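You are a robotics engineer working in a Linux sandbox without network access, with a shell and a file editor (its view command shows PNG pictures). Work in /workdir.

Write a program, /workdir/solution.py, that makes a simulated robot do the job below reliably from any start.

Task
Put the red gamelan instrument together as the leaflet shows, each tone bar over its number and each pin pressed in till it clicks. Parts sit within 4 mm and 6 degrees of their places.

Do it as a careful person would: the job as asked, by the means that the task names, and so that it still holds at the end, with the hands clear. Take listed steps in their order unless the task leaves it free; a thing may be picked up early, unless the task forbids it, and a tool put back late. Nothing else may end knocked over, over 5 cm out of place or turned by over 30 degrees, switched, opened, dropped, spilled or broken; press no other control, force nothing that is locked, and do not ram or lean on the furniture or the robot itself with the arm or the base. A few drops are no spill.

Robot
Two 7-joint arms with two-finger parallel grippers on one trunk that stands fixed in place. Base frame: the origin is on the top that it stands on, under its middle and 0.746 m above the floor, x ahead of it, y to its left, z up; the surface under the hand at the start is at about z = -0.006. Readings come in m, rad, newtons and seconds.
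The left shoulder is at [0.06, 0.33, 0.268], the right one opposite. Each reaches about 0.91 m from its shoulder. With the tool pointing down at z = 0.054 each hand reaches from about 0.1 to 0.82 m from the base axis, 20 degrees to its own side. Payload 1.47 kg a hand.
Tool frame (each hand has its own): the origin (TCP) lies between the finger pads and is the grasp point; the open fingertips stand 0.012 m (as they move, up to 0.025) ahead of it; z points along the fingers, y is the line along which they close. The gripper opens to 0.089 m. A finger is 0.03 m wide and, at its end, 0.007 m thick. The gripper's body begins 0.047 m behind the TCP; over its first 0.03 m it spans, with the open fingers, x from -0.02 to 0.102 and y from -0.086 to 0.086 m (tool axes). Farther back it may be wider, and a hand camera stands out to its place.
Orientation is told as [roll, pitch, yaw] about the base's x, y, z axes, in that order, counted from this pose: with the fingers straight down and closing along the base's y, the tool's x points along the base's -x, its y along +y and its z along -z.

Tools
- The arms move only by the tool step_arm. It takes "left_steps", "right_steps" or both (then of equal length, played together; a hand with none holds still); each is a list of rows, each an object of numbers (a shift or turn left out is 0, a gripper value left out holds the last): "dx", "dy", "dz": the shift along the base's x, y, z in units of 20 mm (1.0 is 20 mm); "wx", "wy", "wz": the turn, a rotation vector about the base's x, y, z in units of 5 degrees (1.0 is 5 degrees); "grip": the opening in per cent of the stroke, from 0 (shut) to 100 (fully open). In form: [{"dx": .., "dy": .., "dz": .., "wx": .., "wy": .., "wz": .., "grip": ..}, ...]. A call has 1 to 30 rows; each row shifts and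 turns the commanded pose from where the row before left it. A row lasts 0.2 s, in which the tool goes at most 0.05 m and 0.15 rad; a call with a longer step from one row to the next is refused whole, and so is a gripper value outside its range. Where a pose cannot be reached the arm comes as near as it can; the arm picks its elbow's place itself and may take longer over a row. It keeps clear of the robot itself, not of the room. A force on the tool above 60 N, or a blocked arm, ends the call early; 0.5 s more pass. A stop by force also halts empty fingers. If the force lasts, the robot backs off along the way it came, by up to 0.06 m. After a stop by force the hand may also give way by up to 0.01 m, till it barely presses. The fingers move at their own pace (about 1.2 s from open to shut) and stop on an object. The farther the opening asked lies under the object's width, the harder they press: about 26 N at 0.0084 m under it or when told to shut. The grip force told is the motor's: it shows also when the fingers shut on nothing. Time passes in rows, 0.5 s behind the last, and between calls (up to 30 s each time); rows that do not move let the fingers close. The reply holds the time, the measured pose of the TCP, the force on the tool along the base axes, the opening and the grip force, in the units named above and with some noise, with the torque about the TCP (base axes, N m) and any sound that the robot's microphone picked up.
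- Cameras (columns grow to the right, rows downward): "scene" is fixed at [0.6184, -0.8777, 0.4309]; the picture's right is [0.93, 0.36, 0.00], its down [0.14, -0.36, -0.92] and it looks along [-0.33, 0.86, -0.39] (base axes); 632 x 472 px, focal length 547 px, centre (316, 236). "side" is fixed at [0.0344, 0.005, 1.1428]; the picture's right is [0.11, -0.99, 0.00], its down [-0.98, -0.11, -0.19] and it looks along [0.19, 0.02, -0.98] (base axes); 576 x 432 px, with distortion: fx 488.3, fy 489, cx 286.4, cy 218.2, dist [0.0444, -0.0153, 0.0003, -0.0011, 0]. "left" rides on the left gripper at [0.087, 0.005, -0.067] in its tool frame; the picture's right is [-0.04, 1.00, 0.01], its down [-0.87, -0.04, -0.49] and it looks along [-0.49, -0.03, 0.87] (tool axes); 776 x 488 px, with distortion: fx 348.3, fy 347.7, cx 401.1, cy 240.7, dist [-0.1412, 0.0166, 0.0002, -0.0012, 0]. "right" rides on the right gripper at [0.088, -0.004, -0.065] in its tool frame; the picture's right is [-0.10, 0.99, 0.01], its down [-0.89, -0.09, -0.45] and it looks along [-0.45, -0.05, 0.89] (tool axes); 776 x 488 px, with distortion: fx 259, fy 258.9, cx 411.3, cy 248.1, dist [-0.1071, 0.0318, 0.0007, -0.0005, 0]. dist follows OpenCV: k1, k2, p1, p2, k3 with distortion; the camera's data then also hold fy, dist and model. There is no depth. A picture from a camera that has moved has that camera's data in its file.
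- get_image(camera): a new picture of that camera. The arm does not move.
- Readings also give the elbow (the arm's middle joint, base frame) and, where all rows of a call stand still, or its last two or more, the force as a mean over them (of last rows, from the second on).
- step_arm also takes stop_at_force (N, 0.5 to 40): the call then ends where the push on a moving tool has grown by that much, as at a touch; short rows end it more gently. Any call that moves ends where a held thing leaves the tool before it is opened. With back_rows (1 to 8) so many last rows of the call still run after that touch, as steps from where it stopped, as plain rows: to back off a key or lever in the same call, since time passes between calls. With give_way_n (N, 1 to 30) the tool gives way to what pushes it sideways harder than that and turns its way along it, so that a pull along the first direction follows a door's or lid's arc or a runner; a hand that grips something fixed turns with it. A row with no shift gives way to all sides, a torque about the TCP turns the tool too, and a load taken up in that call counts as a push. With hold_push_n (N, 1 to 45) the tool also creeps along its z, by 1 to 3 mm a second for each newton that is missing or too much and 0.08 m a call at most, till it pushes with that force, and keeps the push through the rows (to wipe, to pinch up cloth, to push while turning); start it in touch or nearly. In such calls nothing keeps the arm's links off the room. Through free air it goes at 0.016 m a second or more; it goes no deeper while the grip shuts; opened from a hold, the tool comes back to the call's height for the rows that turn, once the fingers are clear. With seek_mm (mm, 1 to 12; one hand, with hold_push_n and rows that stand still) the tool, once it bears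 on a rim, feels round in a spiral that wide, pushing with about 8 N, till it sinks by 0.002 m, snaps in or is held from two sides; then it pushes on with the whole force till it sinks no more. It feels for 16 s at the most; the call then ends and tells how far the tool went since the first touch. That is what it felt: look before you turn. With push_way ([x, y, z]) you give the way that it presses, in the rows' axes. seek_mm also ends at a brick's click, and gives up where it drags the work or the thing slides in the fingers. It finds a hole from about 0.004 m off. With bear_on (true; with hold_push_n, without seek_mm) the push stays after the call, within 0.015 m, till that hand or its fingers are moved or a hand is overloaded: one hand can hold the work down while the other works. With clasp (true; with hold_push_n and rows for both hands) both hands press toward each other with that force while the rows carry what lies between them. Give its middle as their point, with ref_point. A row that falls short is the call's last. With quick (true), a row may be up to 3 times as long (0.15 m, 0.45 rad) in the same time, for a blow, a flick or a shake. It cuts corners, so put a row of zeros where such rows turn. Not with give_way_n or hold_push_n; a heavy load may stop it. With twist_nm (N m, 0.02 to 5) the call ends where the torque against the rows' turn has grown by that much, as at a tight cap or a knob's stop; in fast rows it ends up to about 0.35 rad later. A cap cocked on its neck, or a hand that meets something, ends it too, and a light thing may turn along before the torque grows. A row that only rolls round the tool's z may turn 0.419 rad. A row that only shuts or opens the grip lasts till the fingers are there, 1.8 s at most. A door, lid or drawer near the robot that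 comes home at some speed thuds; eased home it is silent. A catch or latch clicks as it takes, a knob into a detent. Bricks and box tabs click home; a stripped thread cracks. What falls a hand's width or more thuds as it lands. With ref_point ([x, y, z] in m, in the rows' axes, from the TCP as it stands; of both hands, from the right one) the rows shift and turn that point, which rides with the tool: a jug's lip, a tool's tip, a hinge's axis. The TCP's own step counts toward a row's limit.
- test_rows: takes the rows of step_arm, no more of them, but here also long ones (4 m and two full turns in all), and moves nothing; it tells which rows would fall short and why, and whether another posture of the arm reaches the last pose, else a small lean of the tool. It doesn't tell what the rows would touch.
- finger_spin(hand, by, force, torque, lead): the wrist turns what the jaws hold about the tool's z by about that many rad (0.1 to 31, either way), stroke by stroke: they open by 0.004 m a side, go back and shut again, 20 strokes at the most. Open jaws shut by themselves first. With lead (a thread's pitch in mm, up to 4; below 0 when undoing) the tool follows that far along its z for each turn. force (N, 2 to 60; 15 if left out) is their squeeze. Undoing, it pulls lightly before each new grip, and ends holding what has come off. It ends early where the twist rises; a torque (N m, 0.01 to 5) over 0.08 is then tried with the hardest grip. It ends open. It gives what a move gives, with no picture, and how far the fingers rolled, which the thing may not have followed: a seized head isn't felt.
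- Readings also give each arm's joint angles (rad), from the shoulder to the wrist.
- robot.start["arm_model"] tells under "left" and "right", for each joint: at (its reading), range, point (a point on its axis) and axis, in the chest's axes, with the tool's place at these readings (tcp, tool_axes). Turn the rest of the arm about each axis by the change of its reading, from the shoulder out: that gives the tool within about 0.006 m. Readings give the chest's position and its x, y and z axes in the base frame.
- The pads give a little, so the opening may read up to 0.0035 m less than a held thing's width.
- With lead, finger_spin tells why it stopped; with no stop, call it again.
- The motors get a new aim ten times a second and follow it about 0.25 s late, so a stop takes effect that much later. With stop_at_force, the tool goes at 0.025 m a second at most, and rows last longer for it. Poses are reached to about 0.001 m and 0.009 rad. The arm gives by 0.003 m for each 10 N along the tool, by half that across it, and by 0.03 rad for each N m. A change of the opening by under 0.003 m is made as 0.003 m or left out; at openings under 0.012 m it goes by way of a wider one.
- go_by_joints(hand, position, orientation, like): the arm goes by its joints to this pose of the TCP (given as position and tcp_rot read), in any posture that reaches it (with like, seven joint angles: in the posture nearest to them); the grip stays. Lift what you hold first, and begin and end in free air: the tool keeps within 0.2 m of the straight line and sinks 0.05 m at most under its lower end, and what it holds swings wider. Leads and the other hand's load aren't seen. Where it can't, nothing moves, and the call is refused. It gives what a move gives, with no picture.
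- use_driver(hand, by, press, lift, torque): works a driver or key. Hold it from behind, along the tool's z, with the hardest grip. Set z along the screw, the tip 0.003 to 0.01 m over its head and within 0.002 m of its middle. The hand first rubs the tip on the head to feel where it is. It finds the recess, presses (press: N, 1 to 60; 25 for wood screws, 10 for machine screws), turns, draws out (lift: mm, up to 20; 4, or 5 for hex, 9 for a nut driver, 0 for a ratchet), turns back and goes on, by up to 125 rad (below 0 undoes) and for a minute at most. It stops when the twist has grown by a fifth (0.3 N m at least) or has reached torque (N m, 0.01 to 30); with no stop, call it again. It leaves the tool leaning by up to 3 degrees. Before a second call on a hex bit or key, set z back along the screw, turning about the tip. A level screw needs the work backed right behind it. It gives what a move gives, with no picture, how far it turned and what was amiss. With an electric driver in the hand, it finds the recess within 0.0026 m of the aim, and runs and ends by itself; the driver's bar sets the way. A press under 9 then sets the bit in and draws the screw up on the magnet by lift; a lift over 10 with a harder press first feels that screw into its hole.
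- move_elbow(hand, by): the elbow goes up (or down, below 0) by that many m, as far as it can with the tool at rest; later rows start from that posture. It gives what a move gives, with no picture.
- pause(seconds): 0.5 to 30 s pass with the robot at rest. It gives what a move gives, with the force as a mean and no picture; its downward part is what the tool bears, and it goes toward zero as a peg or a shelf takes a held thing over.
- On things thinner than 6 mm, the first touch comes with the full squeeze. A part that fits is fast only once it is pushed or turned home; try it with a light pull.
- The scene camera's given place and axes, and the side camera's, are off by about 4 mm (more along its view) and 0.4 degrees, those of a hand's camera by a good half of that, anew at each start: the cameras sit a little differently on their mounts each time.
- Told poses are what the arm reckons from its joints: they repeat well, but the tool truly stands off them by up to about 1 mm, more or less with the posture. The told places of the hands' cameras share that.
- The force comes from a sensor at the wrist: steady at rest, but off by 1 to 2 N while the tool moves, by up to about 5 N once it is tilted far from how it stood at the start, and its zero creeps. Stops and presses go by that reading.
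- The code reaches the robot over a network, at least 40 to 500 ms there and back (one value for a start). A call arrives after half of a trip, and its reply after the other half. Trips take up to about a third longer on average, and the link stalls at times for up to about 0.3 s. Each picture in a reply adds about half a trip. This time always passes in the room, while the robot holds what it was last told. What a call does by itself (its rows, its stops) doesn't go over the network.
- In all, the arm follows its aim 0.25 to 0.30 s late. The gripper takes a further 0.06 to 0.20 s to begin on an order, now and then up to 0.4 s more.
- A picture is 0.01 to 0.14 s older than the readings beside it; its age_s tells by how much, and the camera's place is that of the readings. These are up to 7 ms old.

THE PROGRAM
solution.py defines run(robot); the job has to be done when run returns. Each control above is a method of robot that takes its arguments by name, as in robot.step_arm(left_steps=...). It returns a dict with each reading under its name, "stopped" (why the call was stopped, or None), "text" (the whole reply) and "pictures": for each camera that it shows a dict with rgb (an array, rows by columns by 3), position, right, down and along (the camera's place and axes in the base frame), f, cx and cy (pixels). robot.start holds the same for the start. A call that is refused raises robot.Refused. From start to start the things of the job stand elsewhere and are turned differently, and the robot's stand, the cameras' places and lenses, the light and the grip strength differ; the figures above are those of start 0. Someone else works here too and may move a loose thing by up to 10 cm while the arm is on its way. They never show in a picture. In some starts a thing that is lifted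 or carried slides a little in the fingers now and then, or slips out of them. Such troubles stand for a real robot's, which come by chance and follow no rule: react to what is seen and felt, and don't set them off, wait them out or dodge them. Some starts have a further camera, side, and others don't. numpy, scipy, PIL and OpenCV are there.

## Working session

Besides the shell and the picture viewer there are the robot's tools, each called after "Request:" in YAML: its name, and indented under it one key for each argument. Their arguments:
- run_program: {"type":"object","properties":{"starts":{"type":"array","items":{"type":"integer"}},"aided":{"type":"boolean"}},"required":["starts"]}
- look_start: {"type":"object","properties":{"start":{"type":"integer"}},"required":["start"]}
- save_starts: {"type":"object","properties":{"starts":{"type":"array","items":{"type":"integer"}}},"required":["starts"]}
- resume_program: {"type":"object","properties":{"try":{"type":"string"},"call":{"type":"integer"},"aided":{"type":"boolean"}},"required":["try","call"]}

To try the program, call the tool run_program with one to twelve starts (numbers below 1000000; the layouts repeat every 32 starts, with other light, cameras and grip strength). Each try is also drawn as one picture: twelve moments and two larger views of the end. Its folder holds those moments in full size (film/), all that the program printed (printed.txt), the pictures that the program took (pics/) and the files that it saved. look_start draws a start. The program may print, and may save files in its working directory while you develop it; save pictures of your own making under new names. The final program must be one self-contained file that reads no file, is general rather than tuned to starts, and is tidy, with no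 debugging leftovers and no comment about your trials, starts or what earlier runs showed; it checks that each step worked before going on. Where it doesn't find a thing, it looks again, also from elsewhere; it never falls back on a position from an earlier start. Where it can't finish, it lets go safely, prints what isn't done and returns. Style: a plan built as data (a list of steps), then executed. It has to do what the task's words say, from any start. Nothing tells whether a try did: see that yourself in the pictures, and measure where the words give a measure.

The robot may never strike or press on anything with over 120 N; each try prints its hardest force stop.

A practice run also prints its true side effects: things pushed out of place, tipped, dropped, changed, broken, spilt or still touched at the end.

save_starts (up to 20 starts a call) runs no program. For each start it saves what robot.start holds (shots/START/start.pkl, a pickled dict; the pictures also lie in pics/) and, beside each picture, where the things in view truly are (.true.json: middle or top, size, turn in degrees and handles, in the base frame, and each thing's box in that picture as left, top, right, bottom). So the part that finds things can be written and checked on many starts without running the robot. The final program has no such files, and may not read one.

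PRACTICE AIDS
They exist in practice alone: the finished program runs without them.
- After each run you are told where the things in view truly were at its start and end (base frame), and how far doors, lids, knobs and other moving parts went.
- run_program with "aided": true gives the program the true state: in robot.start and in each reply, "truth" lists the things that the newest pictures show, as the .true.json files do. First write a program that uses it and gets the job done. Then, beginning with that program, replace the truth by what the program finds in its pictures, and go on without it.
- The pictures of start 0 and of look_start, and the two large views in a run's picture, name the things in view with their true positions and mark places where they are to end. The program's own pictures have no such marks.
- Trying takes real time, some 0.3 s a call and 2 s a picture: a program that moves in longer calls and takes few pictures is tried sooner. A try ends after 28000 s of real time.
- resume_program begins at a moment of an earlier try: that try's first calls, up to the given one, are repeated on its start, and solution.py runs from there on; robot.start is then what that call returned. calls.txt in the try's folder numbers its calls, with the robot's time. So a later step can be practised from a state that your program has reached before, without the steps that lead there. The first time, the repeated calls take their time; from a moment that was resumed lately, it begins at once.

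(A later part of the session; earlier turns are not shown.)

Request:
run_program:
  starts: [174,175,176,178,180,181,182,183]

```text
start 174: the program ran to its end; ended at 348 s after 207 calls; force stops 2, the hardest at 102 N; side effects: none; picture: runs/040_start174/film.png
truly, at the start (base frame, m): saron trough middle [0.335, -0.172, 0.034], turned -85.0 degrees; tone bar middle [0.235, 0.165, 0.022], turned -10.0 degrees; tone bar middle [0.384, -0.608, 0.02], turned -14.0 degrees; tone bar middle [0.315, 0.143, 0.022], turned -15.0 degrees; tone bar middle [0.085, 0.174, 0.022], turned -22.0 degrees; tone bar middle [0.442, -0.639, 0.02], turned 174.0 degrees; tone bar middle [0.301, -0.607, 0.02], turned 6.0 degrees; tone bar middle [0.174, 0.163, 0.022], turned -6.0 degrees; end scroll middle [0.46, 0.002, 0.048], turned -84.0 degrees; end scroll middle [0.671, -0.515, 0.016], turned 167.0 degrees; wooden mallet middle [0.561, -0.558, 0.024], turned -113.0 degrees; bar pin middle [0.185, -0.081, 0.004], turned 71.0 degrees; bar pin middle [0.504, 0.092, 0.004], turned -86.0 degrees; bar pin middle [0.554, -0.139, 0.004], turned 149.0 degrees; bar pin middle [0.537, -0.081, 0.004], turned -85.0 degrees; bar pin middle [0.566, -0.206, 0.004], turned 66.0 degrees
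truly, at the end (base frame, m): saron trough middle [0.335, -0.172, 0.034], turned -85.0 degrees; tone bar middle [0.342, -0.006, 0.056], turned -84.0 degrees; tone bar middle [0.348, -0.061, 0.056], turned -85.0 degrees; tone bar middle [0.353, -0.116, 0.056], turned -85.0 degrees; tone bar middle [0.034, 0.155, 0.001], turned 174.0 degrees; tone bar middle [0.442, -0.639, 0.02], turned 174.0 degrees; tone bar middle [0.301, -0.607, 0.02], turned 6.0 degrees; tone bar middle [0.193, 0.159, 0.022], turned -7.0 degrees; end scroll middle [0.46, 0.002, 0.048], turned -84.0 degrees; end scroll middle [0.671, -0.515, 0.016], turned 167.0 degrees; wooden mallet middle [0.561, -0.558, 0.024], turned -113.0 degrees; bar pin middle [0.185, -0.081, 0.004], turned 71.0 degrees; bar pin middle [0.554, -0.139, 0.004], turned 149.0 degrees; bar pin middle [0.537, -0.081, 0.004], turned -85.0 degrees; bar pin middle [0.566, -0.206, 0.004], turned 66.0 degrees; bar pin middle [0.549, 0.007, 0.004], turned -90.0 degrees
Trying to lay tone bar 4 over its number: the tone bar 4 slipped
Trying to lay tone bar 4 over its number: the left arm was stopped: stopped (left hand): the arm was blocked (forearm on something outside); the commanded pose is now the measured one
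Trying to lay tone bar 4 over its number: the left hand was stopped: stopped in row 3 (left hand): the force on the tool passed its limit at 93 N (the readings are from after the stop); the commanded pose is now the measured one
Trying to lay tone bar 4 over its number: the left hand was stopped: stopped in row 3 (left hand): the force on the tool passed its limit at 102 N (the readings are from after the stop); the commanded pose is now the measured one
Trying to lay tone bar 4 over its number: the fingers cannot get at the tone bar 4
Trying to lay tone bar 4 over its number: the fingers cannot get at the tone bar 4
Trying to lay tone bar 4 over its number: the fingers cannot get at the tone bar 4
Trying to lay tone bar 4 over its number: the fingers cannot get at the tone bar 4
Trying to lay tone bar 4 over its number: the fingers cannot get at the tone bar 4
Trying to lay tone bar 4 over its number: the fingers cannot get at the tone bar 4
Trying to lay tone bar 4 over its number: the fingers cannot get at the tone bar 4
Trying to lay tone bar 4 over its number: the fingers cannot get at the tone bar 4
Not done: lay tone bar 4 over its number; lay tone bar 5 over its number; lay tone bar 6 over its number; lay tone bar 7 over its number; press in the pin of tone bar 1; press in the pin of tone bar 2; press in the pin of tone bar 3; press in the pin of tone bar 4; press in the pin of tone bar 5; press in the pin of tone bar 6; press in the pin of tone bar 7; fit the left scroll; fit the right scroll; lay the mallet in its cradles; check the finished instrument

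start 175: the program ran to its end; ended at 934 s after 492 calls; force stops 0; side effects: saron bar3 was dropped, not set down; picture: runs/040_start175/film.png
truly, at the start (base frame, m): saron trough middle [0.288, 0.119, 0.034], turned -89.0 degrees; tone bar middle [0.305, 0.517, 0.019], turned 154.0 degrees; tone bar middle [0.424, -0.205, 0.02], turned -167.0 degrees; tone bar middle [0.384, 0.51, 0.019], turned -19.0 degrees; tone bar middle [0.358, -0.206, 0.02], turned -167.0 degrees; tone bar middle [0.159, 0.552, 0.019], turned 158.0 degrees; tone bar middle [0.23, 0.555, 0.019], turned 149.0 degrees; tone bar middle [0.308, -0.239, 0.02], turned -165.0 degrees; end scroll middle [0.514, 0.358, 0.013], turned -79.0 degrees; end scroll middle [0.612, -0.178, 0.015], turned 57.0 degrees; wooden mallet middle [0.509, -0.189, 0.024], turned -85.0 degrees; bar pin middle [0.446, 0.59, 0.003], turned 2.0 degrees; bar pin middle [0.514, 0.233, 0.003], turned -47.0 degrees; bar pin middle [0.464, 0.493, 0.003], turned 33.0 degrees; bar pin middle [0.541, 0.029, 0.003], turned -69.0 degrees; bar pin middle [0.355, 0.408, 0.003], turned -161.0 degrees
truly, at the end (base frame, m): saron trough middle [0.287, 0.119, 0.034], turned -89.0 degrees; tone bar middle [0.31, 0.289, 0.057], turned -89.0 degrees; tone bar middle [0.311, 0.233, 0.057], turned -89.0 degrees; tone bar middle [0.311, 0.179, 0.057], turned -95.0 degrees; tone bar middle [0.358, -0.206, 0.02], turned -167.0 degrees; tone bar middle [0.16, 0.552, 0.019], turned 158.0 degrees; tone bar middle [0.23, 0.555, 0.019], turned 149.0 degrees; tone bar middle [0.308, -0.239, 0.02], turned -165.0 degrees; end scroll middle [0.514, 0.358, 0.013], turned -79.0 degrees; end scroll middle [0.612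, -0.178, 0.015], turned 57.0 degrees; wooden mallet middle [0.509, -0.189, 0.024], turned -85.0 degrees; bar pin middle [0.446, 0.59, 0.003], turned 2.0 degrees; bar pin middle [0.514, 0.233, 0.003], turned -47.0 degrees; bar pin middle [0.464, 0.493, 0.003], turned 33.0 degrees; bar pin middle [0.541, 0.029, 0.003], turned -69.0 degrees; bar pin middle [0.355, 0.408, 0.003], turned -161.0 degrees
Trying to lay tone bar 1 over its number: the tone bar 1 slipped
Trying to lay tone bar 1 over its number: the tone bar 1 has turned in the fingers
Trying to lay tone bar 3 over its number: the tone bar 3 slipped
Trying to lay tone bar 3 over its number: no tone bar 3 is in sight
Trying to lay tone bar 3 over its number: no tone bar 3 is in sight
Trying to lay tone bar 3 over its number: no tone bar 3 is in sight
Not done: lay tone bar 3 over its number; lay tone bar 4 over its number; lay tone bar 5 over its number; lay tone bar 6 over its number; lay tone bar 7 over its number; press in the pin of tone bar 1; press in the pin of tone bar 2; press in the pin of tone bar 3; press in the pin of tone bar 4; press in the pin of tone bar 5; press in the pin of tone bar 6; press in the pin of tone bar 7; fit the left scroll; fit the right scroll; lay the mallet in its cradles; check the finished instrument

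start 176: the program ran to its end; ended at 1257 s after 690 calls; force stops 1, the hardest at 60 N; side effects: none; picture: runs/040_start176/film.png
truly, at the start (base frame, m): saron trough middle [0.293, -0.16, 0.035], turned -85.0 degrees; tone bar middle [0.381, 0.255, 0.021], turned -3.0 degrees; tone bar middle [0.272, -0.548, 0.02], turned 5.0 degrees; tone bar middle [0.233, 0.266, 0.021], turned 177.0 degrees; tone bar middle [0.317, 0.242, 0.021], turned 171.0 degrees; tone bar middle [0.338, -0.551, 0.02], turned -170.0 degrees; tone bar middle [0.447, 0.233, 0.021], turned -5.0 degrees; tone bar middle [0.209, -0.544, 0.02], turned -179.0 degrees; end scroll middle [0.444, 0.054, 0.05], turned -130.0 degrees; end scroll middle [0.599, -0.497, 0.016], turned 13.0 degrees; wooden mallet middle [0.427, -0.53, 0.025], turned -86.0 degrees; bar pin middle [0.544, 0.223, 0.003], turned 4.0 degrees; bar pin middle [0.514, -0.25, 0.004], turned 69.0 degrees; bar pin middle [0.429, -0.218, 0.004], turned -93.0 degrees; bar pin middle [0.518, -0.165, 0.004], turned -39.0 degrees; bar pin middle [0.124, -0.101, 0.004], turned -48.0 degrees
truly, at the end (base frame, m): saron trough middle [0.293, -0.16, 0.035], turned -85.0 degrees; tone bar middle [0.301, 0.014, 0.059], turned -85.0 degrees; tone bar middle [0.307, -0.042, 0.059], turned -84.0 degrees; tone bar middle [0.312, -0.101, 0.059], turned -84.0 degrees; tone bar middle [0.318, -0.158, 0.059], turned -85.0 degrees; tone bar middle [0.322, -0.214, 0.059], turned -84.0 degrees; tone bar middle [0.328, -0.273, 0.059], turned -84.0 degrees; tone bar middle [0.334, -0.329, 0.059], turned -85.0 degrees; end scroll middle [0.339, -0.39, 0.076], turned -85.0 degrees; end scroll middle [0.296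, 0.075, 0.076], turned 95.0 degrees; wooden mallet middle [0.21, -0.16, 0.031], turned -84.0 degrees; bar pin middle [0.257, -0.048, 0.056], turned -81.0 degrees; bar pin middle [0.266, -0.105, 0.056], turned 101.0 degrees; bar pin middle [0.301, -0.332, 0.056], turned 106.0 degrees; bar pin middle [0.284, -0.218, 0.055], turned 98.0 degrees; bar pin middle [0.292, -0.275, 0.055], turned 87.0 degrees
The instrument is complete.

start 178: the program ran to its end; ended at 1874 s after 980 calls; force stops 0; side effects: saron bar6 was dropped, not set down; picture: runs/040_start178/film.png
truly, at the start (base frame, m): saron trough middle [0.252, 0.122, 0.037], turned -86.0 degrees; tone bar middle [0.3, -0.229, 0.022], turned 168.0 degrees; tone bar middle [0.168, 0.517, 0.022], turned -165.0 degrees; tone bar middle [0.034, 0.473, 0.022], turned 14.0 degrees; tone bar middle [0.234, 0.527, 0.022], turned -154.0 degrees; tone bar middle [0.362, -0.255, 0.022], turned -10.0 degrees; tone bar middle [0.105, 0.491, 0.022], turned -166.0 degrees; tone bar middle [0.231, -0.235, 0.022], turned 162.0 degrees; end scroll middle [0.354, 0.523, 0.018], turned -168.0 degrees; end scroll middle [0.573, -0.226, 0.018], turned -148.0 degrees; wooden mallet middle [0.489, -0.207, 0.027], turned -85.0 degrees; bar pin middle [0.394, 0.021, 0.005], turned -22.0 degrees; bar pin middle [0.383, 0.213, 0.005], turned 90.0 degrees; bar pin middle [0.102, 0.128, 0.005], turned -73.0 degrees; bar pin middle [0.441, 0.446, 0.005], turned -145.0 degrees; bar pin middle [0.483, 0.065, 0.005], turned 77.0 degrees
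truly, at the end (base frame, m): saron trough middle [0.252, 0.122, 0.037], turned -86.0 degrees; tone bar middle [0.265, 0.299, 0.061], turned -86.0 degrees; tone bar middle [0.269, 0.241, 0.061], turned -86.0 degrees; tone bar middle [0.273, 0.184, 0.061], turned -86.0 degrees; tone bar middle [0.278, 0.124, 0.061], turned -86.0 degrees; tone bar middle [0.281, 0.064, 0.061], turned -86.0 degrees; tone bar middle [0.286, 0.007, 0.061], turned -84.0 degrees; tone bar middle [0.291, -0.054, 0.061], turned -86.0 degrees; end scroll middle [0.26, 0.361, 0.08], turned 94.0 degrees; end scroll middle [0.295, -0.114, 0.08], turned -86.0 degrees; wooden mallet middle [0.168, 0.123, 0.033], turned -86.0 degrees; bar pin middle [0.257, -0.055, 0.058], turned 91.0 degrees; bar pin middle [0.249, 0.004, 0.058], turned 80.0 degrees; bar pin middle [0.241, 0.062, 0.061], turned 96.0 degrees; bar pin middle [0.218, 0.237, 0.059], turned 108.0 degrees; bar pin middle [0.21, 0.295, 0.058], turned -97.0 degrees
Trying to lay tone bar 1 over its number: the tone bar 1 slipped
Trying to lay tone bar 5 over its number: the tone bar 5 slipped
Trying to lay tone bar 6 over its number: the tone bar 6 has turned in the fingers
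Trying to lay tone bar 6 over its number: the tone bar 6 slipped
Trying to fit the left scroll: the scroll cannot be fitted as it is held
Trying to fit the right scroll: the left hand did not get hold of the scroll
Trying to fit the right scroll: the left hand did not get hold of the scroll
Trying to lay the mallet in its cradles: the trough is not where it was
The instrument is complete.

start 180: the program ran to its end; ended at 1539 s after 765 calls; force stops 0; side effects: none; picture: runs/040_start180/film.png
truly, at the start (base frame, m): saron trough middle [0.265, 0.001, 0.038], turned -77.0 degrees; tone bar middle [0.384, -0.376, 0.024], turned -176.0 degrees; tone bar middle [0.327, 0.371, 0.024], turned 166.0 degrees; tone bar middle [0.454, -0.378, 0.024], turned 13.0 degrees; tone bar middle [0.257, 0.401, 0.024], turned 178.0 degrees; tone bar middle [0.412, 0.386, 0.024], turned 164.0 degrees; tone bar middle [0.17, 0.405, 0.024], turned 20.0 degrees; tone bar middle [0.321, -0.369, 0.024], turned -179.0 degrees; end scroll middle [0.531, 0.232, 0.017], turned -102.0 degrees; end scroll middle [0.537, -0.171, 0.052], turned 102.0 degrees; wooden mallet middle [0.544, -0.376, 0.028], turned -77.0 degrees; bar pin middle [0.557, -0.016, 0.006], turned -3.0 degrees; bar pin middle [0.55, 0.366, 0.006], turned 78.0 degrees; bar pin middle [0.556, 0.035, 0.006], turned -114.0 degrees; bar pin middle [0.549, -0.112, 0.006], turned 90.0 degrees; bar pin middle [0.422, 0.171, 0.006], turned 144.0 degrees
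truly, at the end (base frame, m): saron trough middle [0.265, 0.001, 0.038], turned -77.0 degrees; tone bar middle [0.249, 0.175, 0.061], turned -76.0 degrees; tone bar middle [0.263, 0.118, 0.061], turned -77.0 degrees; tone bar middle [0.276, 0.063, 0.061], turned -76.0 degrees; tone bar middle [0.29, 0.006, 0.061], turned -77.0 degrees; tone bar middle [0.303, -0.049, 0.061], turned -76.0 degrees; tone bar middle [0.317, -0.105, 0.061], turned -77.0 degrees; tone bar middle [0.331, -0.162, 0.061], turned -77.0 degrees; end scroll middle [0.344, -0.221, 0.079], turned -76.0 degrees; end scroll middle [0.235, 0.234, 0.079], turned 103.0 degrees; wooden mallet middle [0.184, -0.011, 0.034], turned -76.0 degrees; bar pin middle [0.247, -0.003, 0.058], turned 179.0 degrees; bar pin middle [0.231, 0.052, 0.059], turned 101.0 degrees; bar pin middle [0.264, -0.058, 0.059], turned 117.0 degrees; bar pin middle [0.298, -0.169, 0.058], turned 99.0 degrees; bar pin middle [0.281, -0.114, 0.058], turned -61.0 degrees
Trying to lay tone bar 6 over its number: the tone bar 6 has turned in the fingers
Trying to press in the pin of tone bar 1: the pin is no longer where it was
Trying to press in the pin of tone bar 4: the trough is not where it was
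Trying to fit the right scroll: the scroll is not seen in its place
The instrument is complete.

start 181: the program ran to its end; ended at 1648 s after 822 calls; force stops 0; side effects: none; picture: runs/040_start181/film.png
truly, at the start (base frame, m): saron trough middle [0.286, 0.048, 0.032], turned -93.0 degrees; tone bar middle [0.196, 0.507, 0.016], turned 149.0 degrees; tone bar middle [0.28, -0.364, 0.018], turned 163.0 degrees; tone bar middle [0.331, 0.46, 0.016], turned 148.0 degrees; tone bar middle [0.415, 0.412, 0.016], turned 141.0 degrees; tone bar middle [0.347, -0.397, 0.018], turned 163.0 degrees; tone bar middle [0.286, 0.491, 0.016], turned -35.0 degrees; tone bar middle [0.215, -0.343, 0.018], turned 171.0 degrees; end scroll middle [0.464, 0.295, 0.013], turned -127.0 degrees; end scroll middle [0.533, -0.26, 0.013], turned -17.0 degrees; wooden mallet middle [0.445, -0.368, 0.022], turned -90.0 degrees; bar pin middle [0.519, 0.076, 0.001], turned 100.0 degrees; bar pin middle [0.503, -0.118, 0.001], turned 167.0 degrees; bar pin middle [0.588, 0.379, 0.001], turned -118.0 degrees; bar pin middle [0.495, -0.058, 0.001], turned -126.0 degrees; bar pin middle [0.128, 0.116, 0.001], turned 95.0 degrees
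truly, at the end (base frame, m): saron trough middle [0.286, 0.048, 0.032], turned -93.0 degrees; tone bar middle [0.319, 0.216, 0.055], turned -93.0 degrees; tone bar middle [0.317, 0.161, 0.055], turned -92.0 degrees; tone bar middle [0.315, 0.104, 0.055], turned -93.0 degrees; tone bar middle [0.311, 0.046, 0.055], turned -93.0 degrees; tone bar middle [0.308, -0.009, 0.055], turned -92.0 degrees; tone bar middle [0.305, -0.065, 0.055], turned -93.0 degrees; tone bar middle [0.302, -0.122, 0.055], turned -93.0 degrees; end scroll middle [0.3, -0.182, 0.073], turned -93.0 degrees; end scroll middle [0.322, 0.276, 0.073], turned 87.0 degrees; wooden mallet middle [0.207, 0.06, 0.028], turned -93.0 degrees; bar pin middle [0.268, 0.106, 0.052], turned -141.0 degrees; bar pin middle [0.267, 0.219, 0.053], turned -95.0 degrees; bar pin middle [0.269, -0.064, 0.052], turned -106.0 degrees; bar pin middle [0.267, 0.163, 0.052], turned 89.0 degrees; bar pin middle [0.269, -0.007, 0.052], turned 101.0 degrees
Trying to press in the pin of tone bar 2: the pin is no longer where it was
Trying to press in the pin of tone bar 4: the pin slipped
Trying to fit the right scroll: the fingers did not get hold of the scroll
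Trying to fit the right scroll: the fingers did not get hold of the scroll
The instrument is complete.

start 182: the program ran to its end; ended at 1674 s after 761 calls; force stops 0; side effects: none; picture: runs/040_start182/film.png
truly, at the start (base frame, m): saron trough middle [0.252, 0.108, 0.035], turned -85.0 degrees; tone bar middle [0.365, -0.267, 0.023], turned -7.0 degrees; tone bar middle [0.212, 0.491, 0.02], turned 178.0 degrees; tone bar middle [0.302, -0.265, 0.023], turned -1.0 degrees; tone bar middle [0.28, 0.498, 0.02], turned -179.0 degrees; tone bar middle [0.174, -0.286, 0.023], turned 9.0 degrees; tone bar middle [0.225, -0.275, 0.023], turned -172.0 degrees; tone bar middle [0.143, 0.504, 0.02], turned 159.0 degrees; end scroll middle [0.41, 0.429, 0.021], turned 143.0 degrees; end scroll middle [0.016, -0.133, 0.017], turned -101.0 degrees; wooden mallet middle [0.388, -0.364, 0.01], turned 2.0 degrees; bar pin middle [0.384, 0.068, 0.005], turned -10.0 degrees; bar pin middle [0.466, 0.231, 0.005], turned 105.0 degrees; bar pin middle [0.478, 0.061, 0.005], turned -7.0 degrees; bar pin middle [0.571, -0.117, 0.005], turned 105.0 degrees; bar pin middle [0.472, 0.133, 0.005], turned 73.0 degrees
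truly, at the end (base frame, m): saron trough middle [0.252, 0.108, 0.035], turned -85.0 degrees; tone bar middle [0.26, 0.278, 0.058], turned -85.0 degrees; tone bar middle [0.266, 0.222, 0.058], turned -85.0 degrees; tone bar middle [0.27, 0.166, 0.058], turned -85.0 degrees; tone bar middle [0.275, 0.11, 0.058], turned -84.0 degrees; tone bar middle [0.282, 0.055, 0.058], turned -85.0 degrees; tone bar middle [0.287, 0.0, 0.058], turned -84.0 degrees; tone bar middle [0.292, -0.057, 0.058], turned -84.0 degrees; end scroll middle [0.297, -0.116, 0.076], turned -85.0 degrees; end scroll middle [0.254, 0.337, 0.076], turned 95.0 degrees; wooden mallet middle [0.172, 0.108, 0.031], turned -85.0 degrees; bar pin middle [0.225, 0.162, 0.055], turned 96.0 degrees; bar pin middle [0.217, 0.218, 0.057], turned 88.0 degrees; bar pin middle [0.208, 0.273, 0.056], turned -167.0 degrees; bar pin middle [0.234, 0.107, 0.055], turned 86.0 degrees; bar pin middle [0.251, -0.004, 0.055], turned 100.0 degrees
Trying to fit the left scroll: the scroll cannot be fitted as it is held
The instrument is complete.

start 183: the program ran to its end; ended at 1585 s after 791 calls; force stops 0; side effects: none; picture: runs/040_start183/film.png
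truly, at the start (base frame, m): saron trough middle [0.313, 0.136, 0.03], turned -89.0 degrees; tone bar middle [0.277, -0.219, 0.017], turned -15.0 degrees; tone bar middle [0.383, 0.549, 0.017], turned 2.0 degrees; tone bar middle [0.155, -0.182, 0.017], turned -23.0 degrees; tone bar middle [0.338, -0.235, 0.017], turned 177.0 degrees; tone bar middle [0.468, 0.543, 0.017], turned 176.0 degrees; tone bar middle [0.218, -0.211, 0.017], turned -24.0 degrees; tone bar middle [0.308, 0.584, 0.017], turned 157.0 degrees; end scroll middle [0.551, 0.361, 0.013], turned 153.0 degrees; end scroll middle [0.475, -0.044, 0.044], turned 76.0 degrees; wooden mallet middle [0.576, -0.217, 0.006], turned 69.0 degrees; bar pin middle [0.536, 0.224, 0.001], turned 111.0 degrees; bar pin middle [0.454, 0.424, 0.001], turned -35.0 degrees; bar pin middle [0.465, 0.012, 0.001], turned 8.0 degrees; bar pin middle [0.532, 0.16, 0.001], turned -91.0 degrees; bar pin middle [0.446, -0.136, 0.001], turned 170.0 degrees
truly, at the end (base frame, m): saron trough middle [0.314, 0.136, 0.03], turned -89.0 degrees; tone bar middle [0.333, 0.298, 0.053], turned -89.0 degrees; tone bar middle [0.335, 0.245, 0.053], turned -89.0 degrees; tone bar middle [0.336, 0.19, 0.053], turned -89.0 degrees; tone bar middle [0.337, 0.137, 0.053], turned -89.0 degrees; tone bar middle [0.338, 0.082, 0.053], turned -89.0 degrees; tone bar middle [0.339, 0.028, 0.053], turned -89.0 degrees; tone bar middle [0.341, -0.026, 0.053], turned -88.0 degrees; end scroll middle [0.342, -0.083, 0.07], turned -89.0 degrees; end scroll middle [0.332, 0.355, 0.07], turned 91.0 degrees; wooden mallet middle [0.236, 0.142, 0.027], turned -89.0 degrees; bar pin middle [0.296, 0.135, 0.05], turned 65.0 degrees; bar pin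 middle [0.31, -0.027, 0.05], turned 86.0 degrees; bar pin middle [0.287, 0.243, 0.05], turned 97.0 degrees; bar pin middle [0.292, 0.189, 0.05], turned -89.0 degrees; bar pin middle [0.305, 0.027, 0.05], turned -80.0 degrees
Trying to lay tone bar 3 over its number: the tone bar 3 slipped
Trying to lay tone bar 4 over its number: the tone bar 4 slipped
Trying to press in the pin of tone bar 1: the pin slipped
The instrument is complete.
```

```bash
cd /workdir; wc -l src/*.py; cat build.py; cat ed.py; cat py; ls runs | tail -30
```

```text
   142 src/00_geometry.py
   141 src/10_arm.py
   146 src/20_view.py
   117 src/25_shape.py
    38 src/30_trough.py
   425 src/40_kinds.py
   173 src/50_room.py
   239 src/60_body.py
   128 src/70_stock.py
   196 src/80_planner.py
   363 src/90_job.py
  2108 total
"""python3 build.py [final] [key=value ...]   (dev options: until=sim s, resume=checkpoint, code=file)"""
import glob,sys,os
src=''.join(open(f).read() for f in sorted(glob.glob('/workdir/src/*.py')))
if 'final' not in sys.argv:
    opt=dict(a.split('=',1) for a in sys.argv[1:])
    if 'until' in opt: opt['until']=float(opt['until'])
    if 'code' in opt: opt['code']=open(opt['code']).read()
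    if 'resume' in opt: opt['resume']=os.path.abspath(opt['resume'])
    src+=f'\nOPT = {opt!r}\n'+open('/workdir/tap.py').read()
compile(src,'solution.py','exec'); open('/workdir/solution.py','w').write(src); print(len(src.splitlines()),'lines')
def sub(p,a,b,n=1):
    p='/workdir/'+p if p.endswith('.py') else __import__('glob').glob(f'/workdir/src/*{p}.py')[0]; s=open(p).read()
    assert s.count(a)>=1,('missing',a); assert n==0 or s.count(a)==n,('count',s.count(a),a); open(p,'w').write(s.replace(a,b))
def span(p,a,b,new):
    p=__import__('glob').glob(f'/workdir/src/*{p}.py')[0]; s=open(p).read(); i=s.index(a); j=s.index(b,i+1) if b else len(s); open(p,'w').write(s[:i]+new+s[j:])
#!/bin/bash
PYTHONPATH=/workdir:$PYTHONPATH OMP_NUM_THREADS=1 OPENBLAS_NUM_THREADS=1 exec python3 "$@"
034_start141
034_start144
034_start147
034_start155
036_start141
037_start141
038_start160
038_start163
038_start165
038_start167
038_start169
038_start170
038_start171
038_start177
039_start161
039_start162
039_start164
039_start166
039_start168
039_start172
039_start173
039_start179
040_start174
040_start175
040_start176
040_start178
040_start180
040_start181
040_start182
040_start183
```

View /workdir/runs/040_start174/film.png

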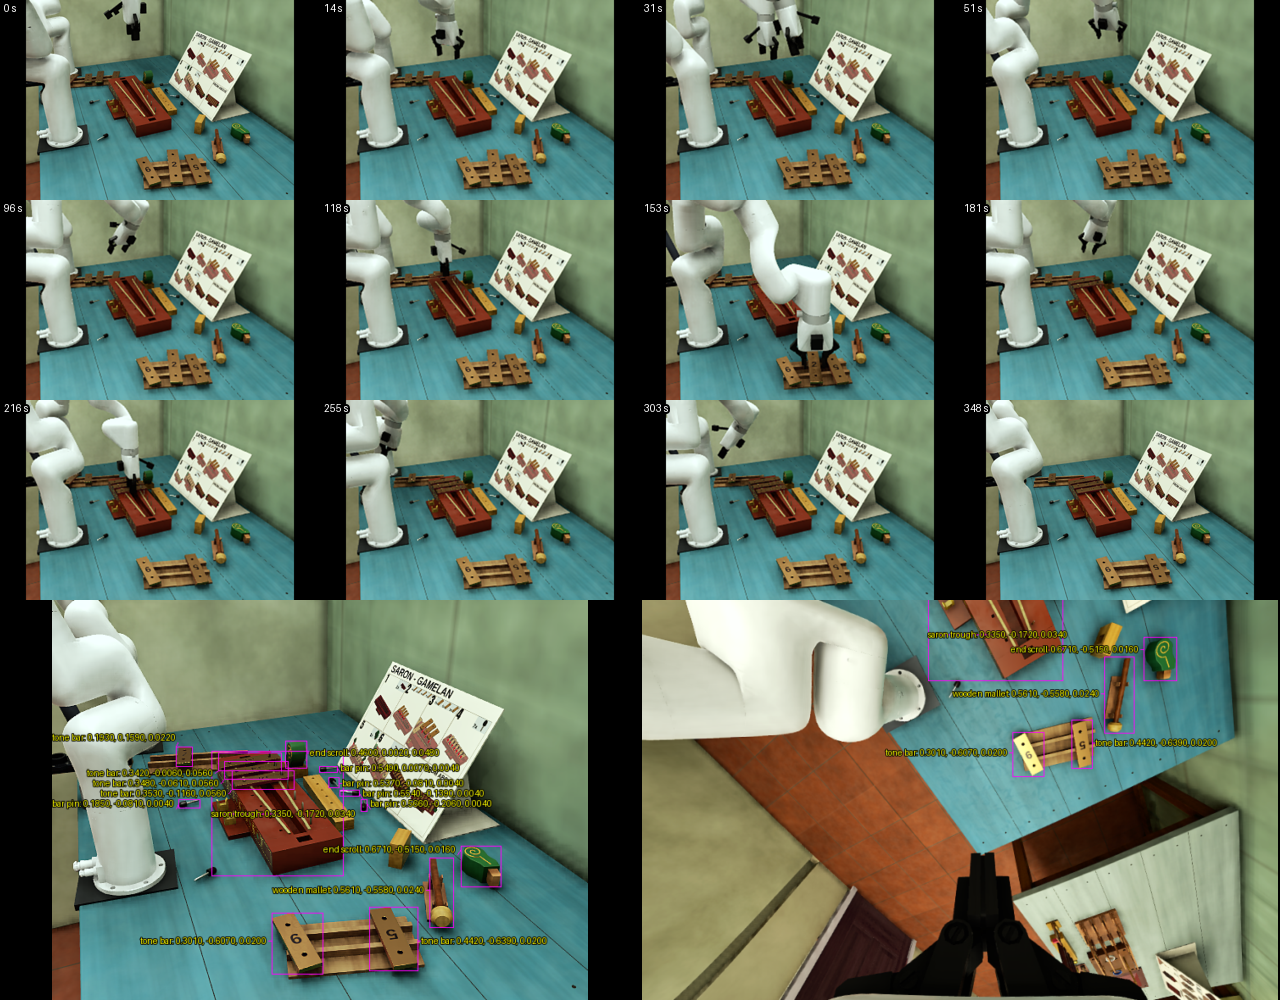

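```bash
cd /workdir && ls -la --time-style=full-iso runs/040_start174 runs/040_start183 runs/039_start179 | head -40; ls -ld --time-style=full-iso runs/04*
```

```text
runs/039_start179:
total 1784
drwxr-xr-x  4 agent agent    4096 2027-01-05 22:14:05.845750907 +0000 .
drwxr-xr-x 89 agent agent    4096 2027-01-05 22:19:39.941735903 +0000 ..
-rw-r--r--  1 agent agent   21534 1970-01-01 00:00:00.000000000 +0000 calls.txt
drwxr-xr-x  2 agent agent    4096 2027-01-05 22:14:05.721750912 +0000 film
-rw-r--r--  1 agent agent 1642830 1970-01-01 00:00:00.000000000 +0000 film.png
drwxr-xr-x  2 agent agent   20480 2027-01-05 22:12:47.377715136 +0000 pics
-rw-r--r--  1 agent agent     349 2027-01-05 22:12:55.715112158 +0000 printed.txt
-rw-r--r--  1 agent agent  118232 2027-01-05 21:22:08.189354069 +0000 solution.py

runs/040_start174:
total 1764
drwxr-xr-x  4 agent agent    4096 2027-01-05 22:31:16.773704609 +0000 .
drwxr-xr-x 89 agent agent    4096 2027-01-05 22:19:39.941735903 +0000 ..
-rw-r--r--  1 agent agent    4446 1970-01-01 00:00:00.000000000 +0000 calls.txt
drwxr-xr-x  2 agent agent    4096 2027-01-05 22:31:16.733704611 +0000 film
-rw-r--r--  1 agent agent 1655146 1970-01-01 00:00:00.000000000 +0000 film.png
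drwxr-xr-x  2 agent agent    4096 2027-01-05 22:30:43.809243942 +0000 pics
-rw-r--r--  1 agent agent    1838 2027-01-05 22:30:53.478576593 +0000 printed.txt
-rw-r--r--  1 agent agent  118232 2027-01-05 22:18:58.635917865 +0000 solution.py

runs/040_start183:
total 1732
drwxr-xr-x  4 agent agent    4096 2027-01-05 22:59:35.077628340 +0000 .
drwxr-xr-x 89 agent agent    4096 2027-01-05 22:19:39.941735903 +0000 ..
-rw-r--r--  1 agent agent   17601 1970-01-01 00:00:00.000000000 +0000 calls.txt
drwxr-xr-x  2 agent agent    4096 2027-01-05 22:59:34.997628343 +0000 film
-rw-r--r--  1 agent agent 1604589 1970-01-01 00:00:00.000000000 +0000 film.png
drwxr-xr-x  2 agent agent   12288 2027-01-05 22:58:42.068688421 +0000 pics
-rw-r--r--  1 agent agent     216 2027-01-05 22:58:47.722705833 +0000 printed.txt
-rw-r--r--  1 agent agent  118232 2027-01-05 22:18:58.738295459 +0000 solution.py
drwxr-xr-x 4 agent agent 4096 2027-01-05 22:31:16.773704609 +0000 runs/040_start174
drwxr-xr-x 4 agent agent 4096 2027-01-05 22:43:52.073670689 +0000 runs/040_start175
drwxr-xr-x 4 agent agent 4096 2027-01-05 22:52:54.585646326 +0000 runs/040_start176
drwxr-xr-x 4 agent agent 4096 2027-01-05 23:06:30.049609704 +0000 runs/040_start178
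drwxr-xr-x 4 agent agent 4096 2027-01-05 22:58:13.353632010 +0000 runs/040_start180
drwxr-xr-x 4 agent agent 4096 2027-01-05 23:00:32.393625766 +0000 runs/040_start181
drwxr-xr-x 4 agent agent 4096 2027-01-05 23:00:58.137624610 +0000 runs/040_start182
drwxr-xr-x 4 agent agent 4096 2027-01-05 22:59:35.077628340 +0000 runs/040_start183
```

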